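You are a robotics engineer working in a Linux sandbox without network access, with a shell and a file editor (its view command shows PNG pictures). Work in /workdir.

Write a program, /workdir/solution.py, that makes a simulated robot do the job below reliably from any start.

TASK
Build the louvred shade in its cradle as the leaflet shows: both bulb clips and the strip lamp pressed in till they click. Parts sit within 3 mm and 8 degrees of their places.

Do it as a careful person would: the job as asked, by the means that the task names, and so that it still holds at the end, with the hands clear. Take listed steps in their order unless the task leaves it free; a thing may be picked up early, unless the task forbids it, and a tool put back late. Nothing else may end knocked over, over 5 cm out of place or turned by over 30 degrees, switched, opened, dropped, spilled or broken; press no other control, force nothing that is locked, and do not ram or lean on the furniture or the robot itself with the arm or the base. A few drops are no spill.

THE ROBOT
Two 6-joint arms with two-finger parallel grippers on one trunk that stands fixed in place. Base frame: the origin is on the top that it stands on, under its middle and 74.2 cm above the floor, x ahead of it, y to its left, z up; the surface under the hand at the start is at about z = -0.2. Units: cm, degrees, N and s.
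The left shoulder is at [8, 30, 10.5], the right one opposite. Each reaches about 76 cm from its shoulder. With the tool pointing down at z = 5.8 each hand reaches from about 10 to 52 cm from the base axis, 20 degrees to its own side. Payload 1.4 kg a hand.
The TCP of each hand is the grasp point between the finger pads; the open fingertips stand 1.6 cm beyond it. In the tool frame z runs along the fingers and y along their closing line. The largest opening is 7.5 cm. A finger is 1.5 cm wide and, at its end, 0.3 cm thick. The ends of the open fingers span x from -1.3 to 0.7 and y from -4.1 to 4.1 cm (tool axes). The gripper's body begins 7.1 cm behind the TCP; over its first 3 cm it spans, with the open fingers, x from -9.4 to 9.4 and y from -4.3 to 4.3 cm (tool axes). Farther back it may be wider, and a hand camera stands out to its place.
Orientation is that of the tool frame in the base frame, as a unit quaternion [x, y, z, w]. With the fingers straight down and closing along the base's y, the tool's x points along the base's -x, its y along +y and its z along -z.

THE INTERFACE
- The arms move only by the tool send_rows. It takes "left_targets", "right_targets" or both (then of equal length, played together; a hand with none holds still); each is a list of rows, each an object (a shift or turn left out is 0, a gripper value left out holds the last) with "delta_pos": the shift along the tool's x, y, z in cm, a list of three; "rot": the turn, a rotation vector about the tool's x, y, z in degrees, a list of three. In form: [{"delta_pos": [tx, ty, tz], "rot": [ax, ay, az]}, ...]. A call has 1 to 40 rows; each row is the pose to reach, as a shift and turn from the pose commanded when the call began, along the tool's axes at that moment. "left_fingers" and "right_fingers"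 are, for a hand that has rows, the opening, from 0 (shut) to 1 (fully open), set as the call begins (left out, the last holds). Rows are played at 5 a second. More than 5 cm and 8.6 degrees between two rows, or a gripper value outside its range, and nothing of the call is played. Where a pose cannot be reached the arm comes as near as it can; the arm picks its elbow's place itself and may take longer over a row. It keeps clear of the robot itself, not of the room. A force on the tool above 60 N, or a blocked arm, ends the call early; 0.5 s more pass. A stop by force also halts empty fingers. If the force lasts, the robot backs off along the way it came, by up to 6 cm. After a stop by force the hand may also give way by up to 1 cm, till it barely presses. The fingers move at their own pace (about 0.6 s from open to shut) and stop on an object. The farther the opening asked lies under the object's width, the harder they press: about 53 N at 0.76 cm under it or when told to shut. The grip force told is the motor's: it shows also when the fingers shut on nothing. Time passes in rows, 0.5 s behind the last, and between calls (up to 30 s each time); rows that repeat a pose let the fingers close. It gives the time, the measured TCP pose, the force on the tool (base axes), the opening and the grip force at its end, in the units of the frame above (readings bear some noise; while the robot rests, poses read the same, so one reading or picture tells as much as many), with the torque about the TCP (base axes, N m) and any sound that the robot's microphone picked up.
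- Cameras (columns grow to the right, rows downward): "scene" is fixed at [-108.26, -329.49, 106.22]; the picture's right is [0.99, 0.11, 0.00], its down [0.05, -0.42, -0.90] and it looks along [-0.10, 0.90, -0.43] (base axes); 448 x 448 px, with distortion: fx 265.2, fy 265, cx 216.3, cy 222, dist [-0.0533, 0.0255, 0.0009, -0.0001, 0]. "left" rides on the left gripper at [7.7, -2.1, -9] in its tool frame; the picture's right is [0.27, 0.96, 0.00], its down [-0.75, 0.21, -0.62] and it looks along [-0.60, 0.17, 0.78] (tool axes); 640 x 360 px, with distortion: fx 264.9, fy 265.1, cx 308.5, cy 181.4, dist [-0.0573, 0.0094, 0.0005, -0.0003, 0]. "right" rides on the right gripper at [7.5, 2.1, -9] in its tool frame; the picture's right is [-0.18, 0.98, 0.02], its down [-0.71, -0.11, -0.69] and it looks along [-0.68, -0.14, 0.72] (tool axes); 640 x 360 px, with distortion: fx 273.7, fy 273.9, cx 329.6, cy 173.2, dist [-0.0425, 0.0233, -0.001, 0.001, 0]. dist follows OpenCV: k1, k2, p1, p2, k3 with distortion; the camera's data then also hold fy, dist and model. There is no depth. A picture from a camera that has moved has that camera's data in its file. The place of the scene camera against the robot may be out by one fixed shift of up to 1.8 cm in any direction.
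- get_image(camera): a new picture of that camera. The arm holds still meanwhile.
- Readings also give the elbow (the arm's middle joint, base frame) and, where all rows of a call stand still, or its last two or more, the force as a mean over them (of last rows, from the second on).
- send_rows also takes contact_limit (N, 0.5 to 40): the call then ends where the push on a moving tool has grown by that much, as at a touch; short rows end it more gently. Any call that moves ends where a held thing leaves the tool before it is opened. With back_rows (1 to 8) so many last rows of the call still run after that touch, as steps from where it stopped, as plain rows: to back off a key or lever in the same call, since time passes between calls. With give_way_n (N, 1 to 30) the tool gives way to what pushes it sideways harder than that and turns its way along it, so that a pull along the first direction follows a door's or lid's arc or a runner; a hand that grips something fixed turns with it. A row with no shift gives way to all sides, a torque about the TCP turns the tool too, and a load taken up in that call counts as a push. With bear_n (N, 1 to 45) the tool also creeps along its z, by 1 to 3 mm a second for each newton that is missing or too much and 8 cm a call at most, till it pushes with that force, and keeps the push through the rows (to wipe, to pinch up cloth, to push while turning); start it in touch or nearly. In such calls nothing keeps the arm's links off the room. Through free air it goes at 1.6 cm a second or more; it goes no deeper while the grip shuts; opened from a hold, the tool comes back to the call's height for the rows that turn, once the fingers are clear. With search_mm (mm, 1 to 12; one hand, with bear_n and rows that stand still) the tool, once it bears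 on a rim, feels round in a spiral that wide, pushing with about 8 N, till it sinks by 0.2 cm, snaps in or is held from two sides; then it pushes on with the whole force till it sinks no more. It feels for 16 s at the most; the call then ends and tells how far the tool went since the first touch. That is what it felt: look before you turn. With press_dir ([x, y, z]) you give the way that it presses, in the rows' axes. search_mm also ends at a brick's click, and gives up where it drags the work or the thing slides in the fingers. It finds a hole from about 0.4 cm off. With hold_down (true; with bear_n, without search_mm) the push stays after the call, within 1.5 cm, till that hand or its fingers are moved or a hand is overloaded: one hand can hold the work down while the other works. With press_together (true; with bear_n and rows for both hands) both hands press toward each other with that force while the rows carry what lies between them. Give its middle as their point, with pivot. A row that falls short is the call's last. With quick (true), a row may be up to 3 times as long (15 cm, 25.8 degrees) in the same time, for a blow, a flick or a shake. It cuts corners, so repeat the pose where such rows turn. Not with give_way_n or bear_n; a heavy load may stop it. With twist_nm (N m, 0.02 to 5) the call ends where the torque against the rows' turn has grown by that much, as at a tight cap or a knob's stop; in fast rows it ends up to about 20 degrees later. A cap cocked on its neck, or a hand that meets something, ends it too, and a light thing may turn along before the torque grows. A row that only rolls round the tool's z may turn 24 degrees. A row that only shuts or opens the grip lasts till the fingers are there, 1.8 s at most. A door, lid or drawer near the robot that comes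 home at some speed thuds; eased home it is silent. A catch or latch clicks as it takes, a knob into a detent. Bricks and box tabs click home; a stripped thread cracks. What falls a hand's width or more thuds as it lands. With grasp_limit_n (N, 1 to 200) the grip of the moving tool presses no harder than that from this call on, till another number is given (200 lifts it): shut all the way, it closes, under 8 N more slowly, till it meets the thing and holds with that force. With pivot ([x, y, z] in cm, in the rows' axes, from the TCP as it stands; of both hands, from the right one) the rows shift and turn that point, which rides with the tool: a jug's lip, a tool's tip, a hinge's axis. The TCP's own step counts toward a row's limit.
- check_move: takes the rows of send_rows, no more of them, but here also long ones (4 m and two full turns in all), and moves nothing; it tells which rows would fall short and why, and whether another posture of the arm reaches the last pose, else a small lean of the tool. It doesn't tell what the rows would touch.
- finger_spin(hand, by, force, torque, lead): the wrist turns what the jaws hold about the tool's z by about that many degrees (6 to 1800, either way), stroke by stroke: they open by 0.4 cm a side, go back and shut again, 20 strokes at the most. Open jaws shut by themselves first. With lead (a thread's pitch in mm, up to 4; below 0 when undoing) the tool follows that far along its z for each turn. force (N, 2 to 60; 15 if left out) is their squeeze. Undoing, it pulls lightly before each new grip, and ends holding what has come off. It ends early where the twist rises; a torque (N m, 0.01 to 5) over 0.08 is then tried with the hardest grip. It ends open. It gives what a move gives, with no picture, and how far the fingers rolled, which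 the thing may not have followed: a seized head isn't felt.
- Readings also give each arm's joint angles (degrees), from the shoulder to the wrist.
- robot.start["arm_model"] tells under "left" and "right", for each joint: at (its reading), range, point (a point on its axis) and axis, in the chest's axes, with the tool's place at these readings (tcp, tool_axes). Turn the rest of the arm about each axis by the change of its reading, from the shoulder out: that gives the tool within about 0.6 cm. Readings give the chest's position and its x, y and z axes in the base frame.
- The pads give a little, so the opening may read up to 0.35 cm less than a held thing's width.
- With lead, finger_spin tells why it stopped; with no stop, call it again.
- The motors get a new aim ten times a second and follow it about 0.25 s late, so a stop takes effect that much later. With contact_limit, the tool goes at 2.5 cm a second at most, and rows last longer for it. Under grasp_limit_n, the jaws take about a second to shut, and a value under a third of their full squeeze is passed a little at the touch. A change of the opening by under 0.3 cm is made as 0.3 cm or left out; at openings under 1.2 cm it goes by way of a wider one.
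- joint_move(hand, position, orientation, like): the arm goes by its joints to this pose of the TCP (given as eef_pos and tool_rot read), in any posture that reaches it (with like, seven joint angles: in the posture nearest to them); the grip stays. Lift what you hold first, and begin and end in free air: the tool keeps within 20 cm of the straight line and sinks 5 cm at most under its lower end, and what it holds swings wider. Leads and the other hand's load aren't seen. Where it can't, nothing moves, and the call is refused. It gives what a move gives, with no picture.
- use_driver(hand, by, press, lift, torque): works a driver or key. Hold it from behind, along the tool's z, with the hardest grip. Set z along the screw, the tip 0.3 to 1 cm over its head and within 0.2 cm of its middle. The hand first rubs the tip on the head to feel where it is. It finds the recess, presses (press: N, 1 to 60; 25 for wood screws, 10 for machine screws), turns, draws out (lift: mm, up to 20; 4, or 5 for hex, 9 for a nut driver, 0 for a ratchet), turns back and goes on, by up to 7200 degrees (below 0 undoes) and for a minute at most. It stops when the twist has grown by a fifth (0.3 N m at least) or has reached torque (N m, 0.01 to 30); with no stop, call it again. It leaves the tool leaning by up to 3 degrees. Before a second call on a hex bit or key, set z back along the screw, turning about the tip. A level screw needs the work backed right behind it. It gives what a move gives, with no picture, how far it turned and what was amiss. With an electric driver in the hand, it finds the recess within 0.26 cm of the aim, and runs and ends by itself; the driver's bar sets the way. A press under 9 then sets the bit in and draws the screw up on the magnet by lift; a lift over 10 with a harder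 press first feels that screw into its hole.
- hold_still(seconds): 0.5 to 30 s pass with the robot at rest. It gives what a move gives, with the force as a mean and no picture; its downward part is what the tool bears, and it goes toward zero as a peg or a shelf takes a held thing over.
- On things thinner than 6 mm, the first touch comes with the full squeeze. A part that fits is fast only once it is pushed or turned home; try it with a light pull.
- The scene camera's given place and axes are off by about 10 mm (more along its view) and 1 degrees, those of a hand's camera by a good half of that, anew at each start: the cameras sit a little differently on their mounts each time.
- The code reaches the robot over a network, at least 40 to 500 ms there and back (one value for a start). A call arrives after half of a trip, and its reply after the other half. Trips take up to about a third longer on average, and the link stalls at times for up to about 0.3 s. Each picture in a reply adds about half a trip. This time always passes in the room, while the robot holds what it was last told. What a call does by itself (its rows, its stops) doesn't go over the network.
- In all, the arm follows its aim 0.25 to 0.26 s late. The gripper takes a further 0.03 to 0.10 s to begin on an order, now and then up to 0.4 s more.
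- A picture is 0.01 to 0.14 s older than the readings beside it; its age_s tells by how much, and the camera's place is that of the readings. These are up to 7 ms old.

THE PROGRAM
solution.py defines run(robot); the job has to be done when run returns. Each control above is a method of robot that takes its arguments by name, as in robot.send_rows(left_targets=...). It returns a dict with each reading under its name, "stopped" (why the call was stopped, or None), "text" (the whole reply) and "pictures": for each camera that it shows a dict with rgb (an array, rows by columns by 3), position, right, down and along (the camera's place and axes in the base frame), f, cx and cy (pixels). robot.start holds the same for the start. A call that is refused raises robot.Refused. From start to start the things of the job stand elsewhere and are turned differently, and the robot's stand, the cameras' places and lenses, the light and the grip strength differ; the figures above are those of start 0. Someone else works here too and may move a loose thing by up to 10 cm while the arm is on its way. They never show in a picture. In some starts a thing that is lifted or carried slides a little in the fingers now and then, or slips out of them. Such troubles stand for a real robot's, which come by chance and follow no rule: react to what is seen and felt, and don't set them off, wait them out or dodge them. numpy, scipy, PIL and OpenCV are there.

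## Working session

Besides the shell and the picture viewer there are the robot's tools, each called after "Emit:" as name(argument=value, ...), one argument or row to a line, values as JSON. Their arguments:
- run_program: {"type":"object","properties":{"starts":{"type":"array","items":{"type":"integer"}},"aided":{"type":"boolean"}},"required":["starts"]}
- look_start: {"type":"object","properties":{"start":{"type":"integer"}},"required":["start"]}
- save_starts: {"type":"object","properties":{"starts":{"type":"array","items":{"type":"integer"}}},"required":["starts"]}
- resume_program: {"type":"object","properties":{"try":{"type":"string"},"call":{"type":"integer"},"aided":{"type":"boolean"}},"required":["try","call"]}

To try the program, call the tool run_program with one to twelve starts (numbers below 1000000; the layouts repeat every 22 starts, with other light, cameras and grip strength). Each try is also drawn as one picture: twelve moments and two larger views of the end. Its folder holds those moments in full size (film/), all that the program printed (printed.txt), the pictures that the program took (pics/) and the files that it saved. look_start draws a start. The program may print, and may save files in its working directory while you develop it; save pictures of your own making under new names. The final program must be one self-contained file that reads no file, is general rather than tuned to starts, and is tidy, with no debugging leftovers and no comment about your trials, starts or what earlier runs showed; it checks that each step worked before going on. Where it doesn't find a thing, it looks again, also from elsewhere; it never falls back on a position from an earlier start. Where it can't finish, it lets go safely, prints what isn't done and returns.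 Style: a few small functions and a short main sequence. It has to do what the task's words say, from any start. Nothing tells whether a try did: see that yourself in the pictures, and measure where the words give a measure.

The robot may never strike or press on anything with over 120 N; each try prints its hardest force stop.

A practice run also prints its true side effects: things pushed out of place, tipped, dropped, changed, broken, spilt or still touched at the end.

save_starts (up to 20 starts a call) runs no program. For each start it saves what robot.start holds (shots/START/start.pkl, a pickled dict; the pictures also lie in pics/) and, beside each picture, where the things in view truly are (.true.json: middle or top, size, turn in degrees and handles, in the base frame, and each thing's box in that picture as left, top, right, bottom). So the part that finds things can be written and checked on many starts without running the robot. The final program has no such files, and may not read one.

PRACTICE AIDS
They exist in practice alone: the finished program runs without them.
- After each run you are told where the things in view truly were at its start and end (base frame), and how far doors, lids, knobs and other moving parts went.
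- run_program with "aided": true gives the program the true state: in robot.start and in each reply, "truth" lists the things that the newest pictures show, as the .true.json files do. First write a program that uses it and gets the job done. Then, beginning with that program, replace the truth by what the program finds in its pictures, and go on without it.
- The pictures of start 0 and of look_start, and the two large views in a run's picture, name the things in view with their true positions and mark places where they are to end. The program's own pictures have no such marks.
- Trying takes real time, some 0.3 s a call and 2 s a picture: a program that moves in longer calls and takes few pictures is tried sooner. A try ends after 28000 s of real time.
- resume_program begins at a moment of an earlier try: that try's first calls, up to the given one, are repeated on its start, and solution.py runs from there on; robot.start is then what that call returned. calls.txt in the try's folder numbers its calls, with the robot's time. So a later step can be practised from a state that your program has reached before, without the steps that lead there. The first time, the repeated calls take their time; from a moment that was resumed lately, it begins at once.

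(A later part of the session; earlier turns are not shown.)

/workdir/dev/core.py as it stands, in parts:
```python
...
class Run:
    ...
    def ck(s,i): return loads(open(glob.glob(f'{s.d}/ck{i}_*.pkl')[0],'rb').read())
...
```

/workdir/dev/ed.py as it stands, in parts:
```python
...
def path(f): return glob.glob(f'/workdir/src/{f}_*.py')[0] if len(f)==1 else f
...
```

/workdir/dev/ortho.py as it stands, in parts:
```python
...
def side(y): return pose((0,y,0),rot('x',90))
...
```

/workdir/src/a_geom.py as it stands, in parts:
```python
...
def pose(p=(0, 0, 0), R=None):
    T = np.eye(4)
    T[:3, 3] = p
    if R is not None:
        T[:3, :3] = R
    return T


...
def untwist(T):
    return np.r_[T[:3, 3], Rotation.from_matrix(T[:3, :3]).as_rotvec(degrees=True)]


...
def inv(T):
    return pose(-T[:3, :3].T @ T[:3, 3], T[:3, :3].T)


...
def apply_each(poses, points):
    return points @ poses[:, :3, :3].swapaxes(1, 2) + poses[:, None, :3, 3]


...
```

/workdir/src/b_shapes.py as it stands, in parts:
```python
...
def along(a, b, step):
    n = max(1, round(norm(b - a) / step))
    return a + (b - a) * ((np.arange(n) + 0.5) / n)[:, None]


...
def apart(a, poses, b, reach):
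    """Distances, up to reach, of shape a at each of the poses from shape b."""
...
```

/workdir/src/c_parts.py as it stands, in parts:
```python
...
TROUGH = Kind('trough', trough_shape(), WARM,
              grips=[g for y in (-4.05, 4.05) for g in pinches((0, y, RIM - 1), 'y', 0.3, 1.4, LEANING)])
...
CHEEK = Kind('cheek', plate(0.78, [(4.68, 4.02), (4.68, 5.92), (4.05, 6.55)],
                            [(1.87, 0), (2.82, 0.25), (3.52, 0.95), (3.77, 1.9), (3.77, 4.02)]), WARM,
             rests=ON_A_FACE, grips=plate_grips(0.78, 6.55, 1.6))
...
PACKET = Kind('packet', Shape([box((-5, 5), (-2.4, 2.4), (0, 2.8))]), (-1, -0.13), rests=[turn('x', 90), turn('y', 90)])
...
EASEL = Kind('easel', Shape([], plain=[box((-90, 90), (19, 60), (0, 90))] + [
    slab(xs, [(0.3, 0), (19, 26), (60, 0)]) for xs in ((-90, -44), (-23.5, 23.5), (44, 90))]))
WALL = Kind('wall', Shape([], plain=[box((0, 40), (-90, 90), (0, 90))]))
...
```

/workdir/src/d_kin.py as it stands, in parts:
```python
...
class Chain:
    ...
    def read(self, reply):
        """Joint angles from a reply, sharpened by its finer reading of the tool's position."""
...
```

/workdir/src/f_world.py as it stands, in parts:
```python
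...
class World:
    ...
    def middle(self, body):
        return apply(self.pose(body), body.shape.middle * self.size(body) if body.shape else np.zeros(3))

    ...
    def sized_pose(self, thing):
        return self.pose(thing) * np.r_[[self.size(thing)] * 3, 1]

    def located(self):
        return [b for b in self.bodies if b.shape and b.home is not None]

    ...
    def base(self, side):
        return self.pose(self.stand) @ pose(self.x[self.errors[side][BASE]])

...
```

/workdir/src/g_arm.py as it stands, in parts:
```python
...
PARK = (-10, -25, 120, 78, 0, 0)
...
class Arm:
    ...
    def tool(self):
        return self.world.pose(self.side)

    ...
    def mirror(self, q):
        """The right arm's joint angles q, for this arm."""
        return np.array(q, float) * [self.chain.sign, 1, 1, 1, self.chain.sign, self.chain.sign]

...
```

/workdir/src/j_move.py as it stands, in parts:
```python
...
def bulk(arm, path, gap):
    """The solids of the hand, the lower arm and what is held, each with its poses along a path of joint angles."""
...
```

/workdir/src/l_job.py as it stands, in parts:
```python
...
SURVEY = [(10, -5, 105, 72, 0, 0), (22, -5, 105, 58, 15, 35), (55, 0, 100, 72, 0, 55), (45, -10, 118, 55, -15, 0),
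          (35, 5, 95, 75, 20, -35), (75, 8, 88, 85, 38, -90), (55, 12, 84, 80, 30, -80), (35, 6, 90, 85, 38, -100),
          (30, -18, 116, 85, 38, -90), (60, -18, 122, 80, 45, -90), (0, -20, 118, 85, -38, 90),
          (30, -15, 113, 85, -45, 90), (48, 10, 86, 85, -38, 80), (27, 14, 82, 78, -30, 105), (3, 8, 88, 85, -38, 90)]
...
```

View /workdir/runs/042_start188/film.png

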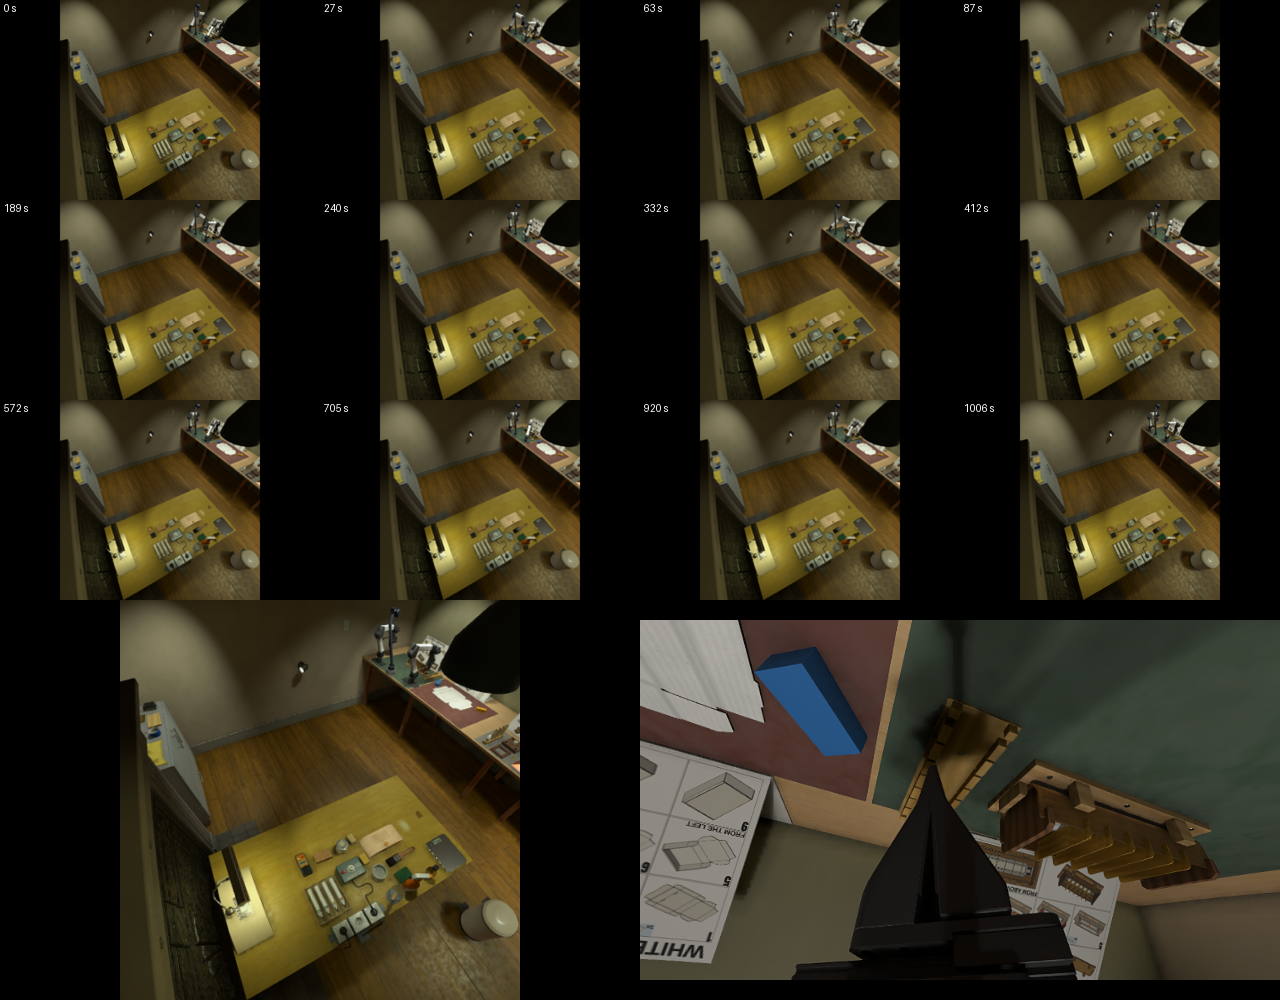

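```bash
cd /workdir && dev/l 042_start192 0 3000 'zzz' 3000 | grep -A22 "=== 7" | grep -v "view\|seen" | cut -c1-150 | head -34; dev/l 042_start192 0 3000 'zzz' 3000 | grep -A42 "=== 12" | grep "check" | cut -c1-150 | head -20
```

```text
332 === 7 louvre cpu 123
332 plan 0 right 24.98 24.98 2.20 [37.17 3.12 4.98 .6 .2 92.9] cpu 123
338 grip [.02 0 -.02 -.1 .2 -.3] .11 .20
339 load .99
340 in hand [-.04 -.01 -.03 .3 -.7 -.4]
343 in hand [.03 0 .02 0 .5 0] [-.64 .09 4.75 .4 1.6 .3] T(-.62 .02 4.68 y1 t2)
347 in hand [-.01 0 0 0 .9 .1] [-.05 .03 2.12 -.8 .4 -.1] T(-.02 .01 1.98 y0 t1)
351 lined 4 [.02 -.04 0 1.6 .4 .1] 2.13
352 peck [.01 -.02 .35 -2.3 -1.1 0] T(-.02 .02 .28 y0 t2)
353 down [.02 0 .08 -.1 .3 -.1] T(-.02 .02 -.02 y0 t1)
358 check louvre 2 [.59 .41] [-.01 .12 -.07] T(-.02 0 -.03 y0 t4)
358 scan 4 [1.43 2.77 3.97]
368 check louvre 4 [.49 .33] [-.04 -.01 .02] T(-.01 .02 0 y0 t4)
368 === 8 louvre cpu 126
368 plan 0 right 21.42 21.42 2.20 [37.32 .06 4.88 .1 .3 93.1] cpu 126
--
534 === 7 louvre cpu 146
534 plan 0 left 19.54 19.54 2.20 [37.18 3.19 4.91 .1 .2 93.0] cpu 146
541 grip [.07 -.17 -.02 .4 .1 .1] .11 .20
542 load .76
543 in hand [.25 .01 -.09 0 1.6 .2]
546 in hand [.02 -.01 -.13 0 -3.3 .1] [0 -.02 4.18 3.3 0 -.4] T(-.02 -.06 4.10 y0 t3)
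550 in hand [0 0 -.01 0 0 0] [-.14 .03 2.01 .6 -.3 .1] T(-.02 0 1.99 y1 t0)
559 lined 9 [-.02 -.07 0 .1 .1 0] 1.99
560 peck [.13 .03 1.22 0 -.2 -.1] T(.19 .10 1.19 y1 t0)
564 in hand [0 0 .01 0 0 0] [.15 .03 2.01 -.3 -.1 0] T(.09 .16 1.90 y1 t0)
569 lined 5 [-.02 .01 0 .8 -1.1 .1] 1.99
570 peck [.03 -.03 .55 -1.4 1.6 -.1] T(-.01 .16 .40 y1 t2)
571 down [.04 -.14 .08 -.1 -.2 -.3] T(-.02 -.03 0 y0 t0)
576 check louvre 2 [.59 .42] [0 -.13 .11] T(-.02 -.03 -.02 y0 t4)
576 scan 4 [1.97 2.16 3.11]
586 check louvre 4 [.47 .34] [.03 -.03 .03] T(-.01 -.04 .02 y0 t4)
507 check louvre 2 [.51 .36] [.09 -.10 .12] T(0 -.14 .02 y0 t0)
516 check louvre 4 [.55 .37] [0 -.08 .04] T(.01 -.13 -.02 y0 t0)
524 check louvre 4 [.56 .37] [-.01 -.08 .05] T(.01 -.14 -.01 y0 t0)
524 check louvre 4 [.58 .40] [.03 -.05 .03] T(.07 -.11 -.01 y0 t0)
524 check louvre 4 [.52 .37] [-.04 -.01 .06] T(-.08 -.07 -.01 y0 t4)
524 check louvre 4 [.43 .30] [.01 .06 .19] T(-.02 -.04 -.01 y0 t3)
524 check louvre 4 [.45 .31] [.04 -.02 .13] T(.03 -.02 -.01 y0 t0)
524 check louvre 4 [.43 .30] [-.17 .26 .21] T(-.01 .01 -.01 y0 t3)
524 check cheek 4 [.52 .22] [.03 -.02 .05] T(.08 -.03 .01 y0 t0)
524 check cheek 4 [.57 .40] [.04 -.03 .05] T(.02 -.08 .03 y0 t0)
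524 check lamp 4 [.16 .15] [.14 -.03 -.03] T(0 0 .13 y0 t10)
524 check clip 4 [.45 .33] [.02 0 .03] T(-.04 -.03 .05 y0 t0)
524 check clip 4 [.26 .07] [.02 .03 0] T(-.06 -.06 .04 y0 t0)
524 check reflector 4 [.41 .27] [-.03 .01 -.03] T(0 .01 .01 y0 t0)
524 check trough 4 [.49 .34] [.07 .07 .04] T[37.2, -5.0, 3.3] -88.0 0
526 check louvre 2 [.56 .39] [-.23 .01 .02] T(-.02 .02 -.02 y0 t3)
534 check louvre 4 [.30 .28] [-.13 .22 .12] T(-.01 .02 0 y0 t3)
```

```bash
cd /workdir && cat > dev/t56.py <<'E'
exec(open('/workdir/dev/core.py').read())
log=lambda *a:0
np.set_printoptions(precision=0,suppress=True,linewidth=170)
first=True
for d in sorted(glob.glob('/workdir/runs/04[12]_start1[789]*')):
    try: b=Run(os.path.basename(d)).ck(0)
    except Exception: continue
    W=b.world; out=[]
    for a in b.arms:
        c=[a.mirror(q) for q in [PARK,*SURVEY,PARK]]; path=np.vstack([along(x,y,4) for x,y in zip(c,c[1:])])
        if first and a.side=='right': print(np.array([(W.base(a.side)@a.chain.tool(q))[:3,3] for q in c]).T)
        for body in W.located():
            if body.kind in (EASEL,WALL,PACKET,CHEEK,TROUGH):
                m=min(apart(sh,np.linalg.inv(W.sized_pose(body))@P,body.shape,12).min() for sh,P in bulk(a,path,3))
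                if m<8: out.append(f'{a.side[0]}-{body.kind.name} {m:.1f}')
    first=False; print(d[-3:],int(d[-3:])%22,untwist(W.pose(b.cradle))[[0,1,5]],out)
E
python dev/t56.py
```

```text
[[ 20.  29.  35.  19.  21.  33.  27.  35.  38.  28.  28.  23.  15.  16.  33.  35.  20.]
 [-33. -26. -20.  -5.  -9. -21.  -4. -10. -24. -33. -22. -16.  -7.   2.  -3. -15. -33.]
 [ 15.  15.  16.  15.  12.  17.  23.  21.  24.  21.  21.  21.  23.  23.  21.  23.  15.]]
176 0 [37. -3. 93.] ['l-trough 4.5', 'r-cheek 5.6']
177 1 [37. -2. 96.] ['l-trough 4.8', 'r-cheek 6.3']
178 2 [38. -4. 91.] ['l-trough 7.1', 'r-cheek 6.6']
180 4 [38. -4. 94.] ['l-trough 2.9', 'l-wall 7.6', 'r-cheek 5.1']
181 5 [ 39. -11.  85.] ['l-trough 4.4', 'l-wall 5.2', 'r-cheek 5.3']
182 6 [35. -1. 95.] ['l-trough 5.1', 'r-cheek 4.7']
183 7 [38. -6. 88.] ['l-trough 6.6', 'r-cheek 6.4']
184 8 [38. -5. 90.] ['l-trough 4.4', 'r-cheek 5.4']
185 9 [32. -4. 95.] ['l-trough 6.3', 'r-cheek 5.5']
186 10 [38. -8. 90.] ['l-trough 4.8', 'l-wall 6.7', 'r-cheek 5.4']
179 3 [32. -6. 92.] ['l-trough 4.7', 'l-wall 7.5', 'r-cheek 5.5']
187 11 [38. -8. 85.] ['l-trough 3.8', 'r-cheek 5.2']
188 12 [38. -7. 88.] ['l-trough 3.8', 'r-cheek 5.2']
189 13 [37. -2. 95.] ['l-trough 5.1', 'r-packet 6.2', 'r-cheek 5.9']
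190 14 [40. 34. 86.] ['l-packet 7.2', 'l-cheek 4.3', 'r-packet 7.6']
191 15 [32. -9. 87.] ['l-trough 5.5', 'l-wall 7.0', 'r-cheek 5.1']
192 16 [38. -5. 93.] ['l-trough 4.3', 'r-cheek 5.7']
193 17 [37. -7. 89.] ['l-trough 5.4', 'r-cheek 5.5']
194 18 [38. -8. 87.] ['l-trough 3.9', 'r-cheek 5.0']
195 19 [38. -4. 93.] ['l-trough 4.9', 'r-cheek 6.4']
196 20 [30. 35. 97.] ['l-cheek 3.5', 'r-packet 7.5']
197 21 [37.  9. 45.] ['l-trough 7.8', 'l-cheek 6.1', 'r-cheek 4.8', 'r-cheek 5.0', 'r-easel -0.7']
```

```bash
cd /workdir && cat > dev/t57.py <<'E'
exec(open('/workdir/dev/core.py').read())
log=lambda *a:0
np.set_printoptions(precision=1,suppress=True,linewidth=170)
P={}
for d in sorted(glob.glob('/workdir/runs/0*_start*')):
    try: b=Run(os.path.basename(d)).ck(0); m=b.world.middle(b.packet)
    except Exception: continue
    n=int(d.split('start')[-1]); P.setdefault(n%22,{})[n]=tuple(int(round(x)) for x in m)
for k in sorted(P): print(k,set(P[k].values()),len(P[k]),end='; ')
b=Run('042_start197').ck(0); W=b.world; a=b.arms[1]; e=[x for x in W.located() if x.kind is EASEL][0]; print(untwist(W.pose(e)))
c=[a.mirror(q) for q in [PARK,*SURVEY,PARK]]
for x,y in zip(c,c[1:]):
    path=np.vstack([along(x,y,3),y]); B=bulk(a,path,3)
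    pts=np.vstack([apply_each(P,sh.corners).reshape(-1,3) for sh,P in B])
    print(y,'low',pts[pts[:,2].argmin()],'easel',np.array([apart(sh,np.linalg.inv(W.sized_pose(e))@P,e.shape,12).min() for sh,P in B]))
E
python dev/t57.py
```

```text
0 {(29, -41, 1), (29, -40, 1)} 4; 1 {(30, -39, 1), (30, -38, 1)} 3; 2 {(34, -42, 2)} 4; 3 {(22, -42, 1)} 4; 4 {(39, -43, 2)} 4; 5 {(28, -46, 1), (28, -45, 1)} 3; 6 {(39, -43, 2), (39, -43, 1)} 3; 7 {(31, -42, 2), (32, -42, 2)} 4; 8 {(36, -43, 1)} 3; 9 {(34, -44, 1), (34, -43, 2)} 4; 10 {(27, -52, 1), (27, -51, 1)} 3; 11 {(32, -52, 1), (31, -52, 1)} 4; 12 {(34, -47, 2), (33, -47, 2)} 4; 13 {(27, -44, 5), (27, -43, 5)} 5; 14 {(28, -2, 1)} 5; 15 {(27, -46, 1)} 5; 16 {(37, -44, 1)} 5; 17 {(32, -45, 1)} 4; 18 {(32, -47, 2), (32, -47, 1)} 5; 19 {(35, -43, 1)} 5; 20 {(29, -13, 1), (29, -13, 2)} 5; 21 {(6, -12, 1), (6, -11, 1)} 5; [  48.3   -0.7    0.    -0.    -0.  -135. ]
[ 10.  -5. 105.  72.   0.   0.] low [ 19.4 -34.   14.3] easel [ 5.   3.8  3.6 12.   4.1 12. ]
[ 22.  -5. 105.  58.  15.  35.] low [ 30.  -23.   14.6] easel [ 4.3  3.8  3.8 12.   5.4 12. ]
[ 55.   0. 100.  72.   0.  55.] low [22.8 -9.  14.6] easel [ 4.8  4.8  5.1 12.  10.  12. ]
[ 45. -10. 118.  55. -15.   0.] low [ 21.4 -10.1  11. ] easel [12. 12. 12. 12. 12. 12.]
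[ 35.   5.  95.  75.  20. -35.] low [ 21.8 -10.4  11. ] easel [ 5.9  4.9  7.8 12.  12.  12. ]
[ 75.   8.  88.  85.  38. -90.] low [ 31.9 -19.7  16.4] easel [ 6.   5.1  7.8 12.  12.  12. ]
[ 55.  12.  84.  80.  30. -80.] low [ 33.3 -11.1  20.5] easel [12. 12. 12. 12. 12. 12.]
[  35.    6.   90.   85.   38. -100.] low [ 33.7 -11.8  20.7] easel [ 4.7  4.7 12.   7.9 12.  12. ]
[ 30. -18. 116.  85.  38. -90.] low [ 26.1 -22.4  20.7] easel [ 4.5  4.2  8.5  7.9 12.  12. ]
[ 60. -18. 122.  80.  45. -90.] low [ 20.7 -13.9  18.4] easel [ 5.6  6.3  9.7  9.2 12.  12. ]
[  0. -20. 118.  85. -38.  90.] low [ 17.  -23.5  13.2] easel [ 6.9  6.3  7.5 12.   6.6 12. ]
[ 30. -15. 113.  85. -45.  90.] low [ 26.3 -25.8  20.4] easel [10.1 12.   9.4 12.   7.  12. ]
[ 48.  10.  86.  85. -38.  80.] low [ 23.  -13.7  21.7] easel [12. 12. 12. 12. 12. 12.]
[ 27.  14.  82.  78. -30. 105.] low [34.2 -2.1 20.8] easel [ 9.1 12.  10.2 12.   9.2 12. ]
[  3.   8.  88.  85. -38.  90.] low [34.4 -2.8 20.9] easel [ 2.9  6.3  2.4 12.  -0.8  6. ]
[-10. -25. 120.  78.   0.   0.] low [ 19.  -34.2  14.2] easel [ 3.   4.1  2.4 12.  -0.7  6. ]
```

```bash
cd /workdir && ls && ls src bak | head -80 && wc -l src/* && grep -n "SURVEY" -A8 src/l_job.py | head -60
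```

```text
bak
dev
pics
runs
shots
solution.py
src
start0
bak:
solution_034.py
src_018
src_025
src_026
src_027
src_031
src_033
src_034
src_037
src_041
src_042

src:
a_geom.py
b_shapes.py
c_parts.py
d_kin.py
e_view.py
f_world.py
g_arm.py
h_calib.py
i_find.py
j_move.py
k_plan.py
l_job.py
m_main.py
    82 src/a_geom.py
   128 src/b_shapes.py
   120 src/c_parts.py
    76 src/d_kin.py
    69 src/e_view.py
   281 src/f_world.py
   214 src/g_arm.py
    80 src/h_calib.py
   258 src/i_find.py
   123 src/j_move.py
    95 src/k_plan.py
   598 src/l_job.py
    13 src/m_main.py
  2137 total
3:SURVEY = [(10, -5, 105, 72, 0, 0), (22, -5, 105, 58, 15, 35), (55, 0, 100, 72, 0, 55), (45, -10, 118, 55, -15, 0),
4-          (35, 5, 95, 75, 20, -35), (75, 8, 88, 85, 38, -90), (55, 12, 84, 80, 30, -80), (35, 6, 90, 85, 38, -100),
5-          (30, -18, 116, 85, 38, -90), (60, -18, 122, 80, 45, -90), (0, -20, 118, 85, -38, 90),
6-          (30, -15, 113, 85, -45, 90), (48, 10, 86, 85, -38, 80), (27, 14, 82, 78, -30, 105), (3, 8, 88, 85, -38, 90)]
7-FIXED = np.full(6, 0.001)
8-# How a held part may have crept or slipped, with z along the line of sight. The pads keep it in their plane.
9-IN_HAND = np.array([[0.1, 0.015, 0.02, 0.12, 1.5, 0.7], [0.4, 0.015, 0.25, 0.12, 8, 0.7]])
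10-SEATED = np.array([0.1, 0.1, 0.05, 0.5, 0.3, 0.4])
11-TOLERANCE = 0.25
--
65:            for i, q in enumerate(SURVEY):
66-                arm.follow([arm.mirror(q)], gap=FULL_GAP if i < 2 else 3 if i < 4 else 0)
67-                views.append(arm.look())
68-            arm.follow([arm.rest])
69-            arm.model = views[-1]
70-        return views
71-
72-    def survey(self):
73-        """Calibrates the arms and finds the cradle, the room's limits and the parts."""
```

```bash
cd /workdir && cat dev/t56.py | head -80; echo ------; cat dev/t57.py | head -80
```

```text
exec(open('/workdir/dev/core.py').read())
log=lambda *a:0
np.set_printoptions(precision=0,suppress=True,linewidth=170)
first=True
for d in sorted(glob.glob('/workdir/runs/04[12]_start1[789]*')):
    try: b=Run(os.path.basename(d)).ck(0)
    except Exception: continue
    W=b.world; out=[]
    for a in b.arms:
        c=[a.mirror(q) for q in [PARK,*SURVEY,PARK]]; path=np.vstack([along(x,y,4) for x,y in zip(c,c[1:])])
        if first and a.side=='right': print(np.array([(W.base(a.side)@a.chain.tool(q))[:3,3] for q in c]).T)
        for body in W.located():
            if body.kind in (EASEL,WALL,PACKET,CHEEK,TROUGH):
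                m=min(apart(sh,np.linalg.inv(W.sized_pose(body))@P,body.shape,12).min() for sh,P in bulk(a,path,3))
                if m<8: out.append(f'{a.side[0]}-{body.kind.name} {m:.1f}')
    first=False; print(d[-3:],int(d[-3:])%22,untwist(W.pose(b.cradle))[[0,1,5]],out)
------
exec(open('/workdir/dev/core.py').read())
log=lambda *a:0
np.set_printoptions(precision=1,suppress=True,linewidth=170)
P={}
for d in sorted(glob.glob('/workdir/runs/0*_start*')):
    try: b=Run(os.path.basename(d)).ck(0); m=b.world.middle(b.packet)
    except Exception: continue
    n=int(d.split('start')[-1]); P.setdefault(n%22,{})[n]=tuple(int(round(x)) for x in m)
for k in sorted(P): print(k,set(P[k].values()),len(P[k]),end='; ')
b=Run('042_start197').ck(0); W=b.world; a=b.arms[1]; e=[x for x in W.located() if x.kind is EASEL][0]; print(untwist(W.pose(e)))
c=[a.mirror(q) for q in [PARK,*SURVEY,PARK]]
for x,y in zip(c,c[1:]):
    path=np.vstack([along(x,y,3),y]); B=bulk(a,path,3)
    pts=np.vstack([apply_each(P,sh.corners).reshape(-1,3) for sh,P in B])
    print(y,'low',pts[pts[:,2].argmin()],'easel',np.array([apart(sh,np.linalg.inv(W.sized_pose(e))@P,e.shape,12).min() for sh,P in B]))
```

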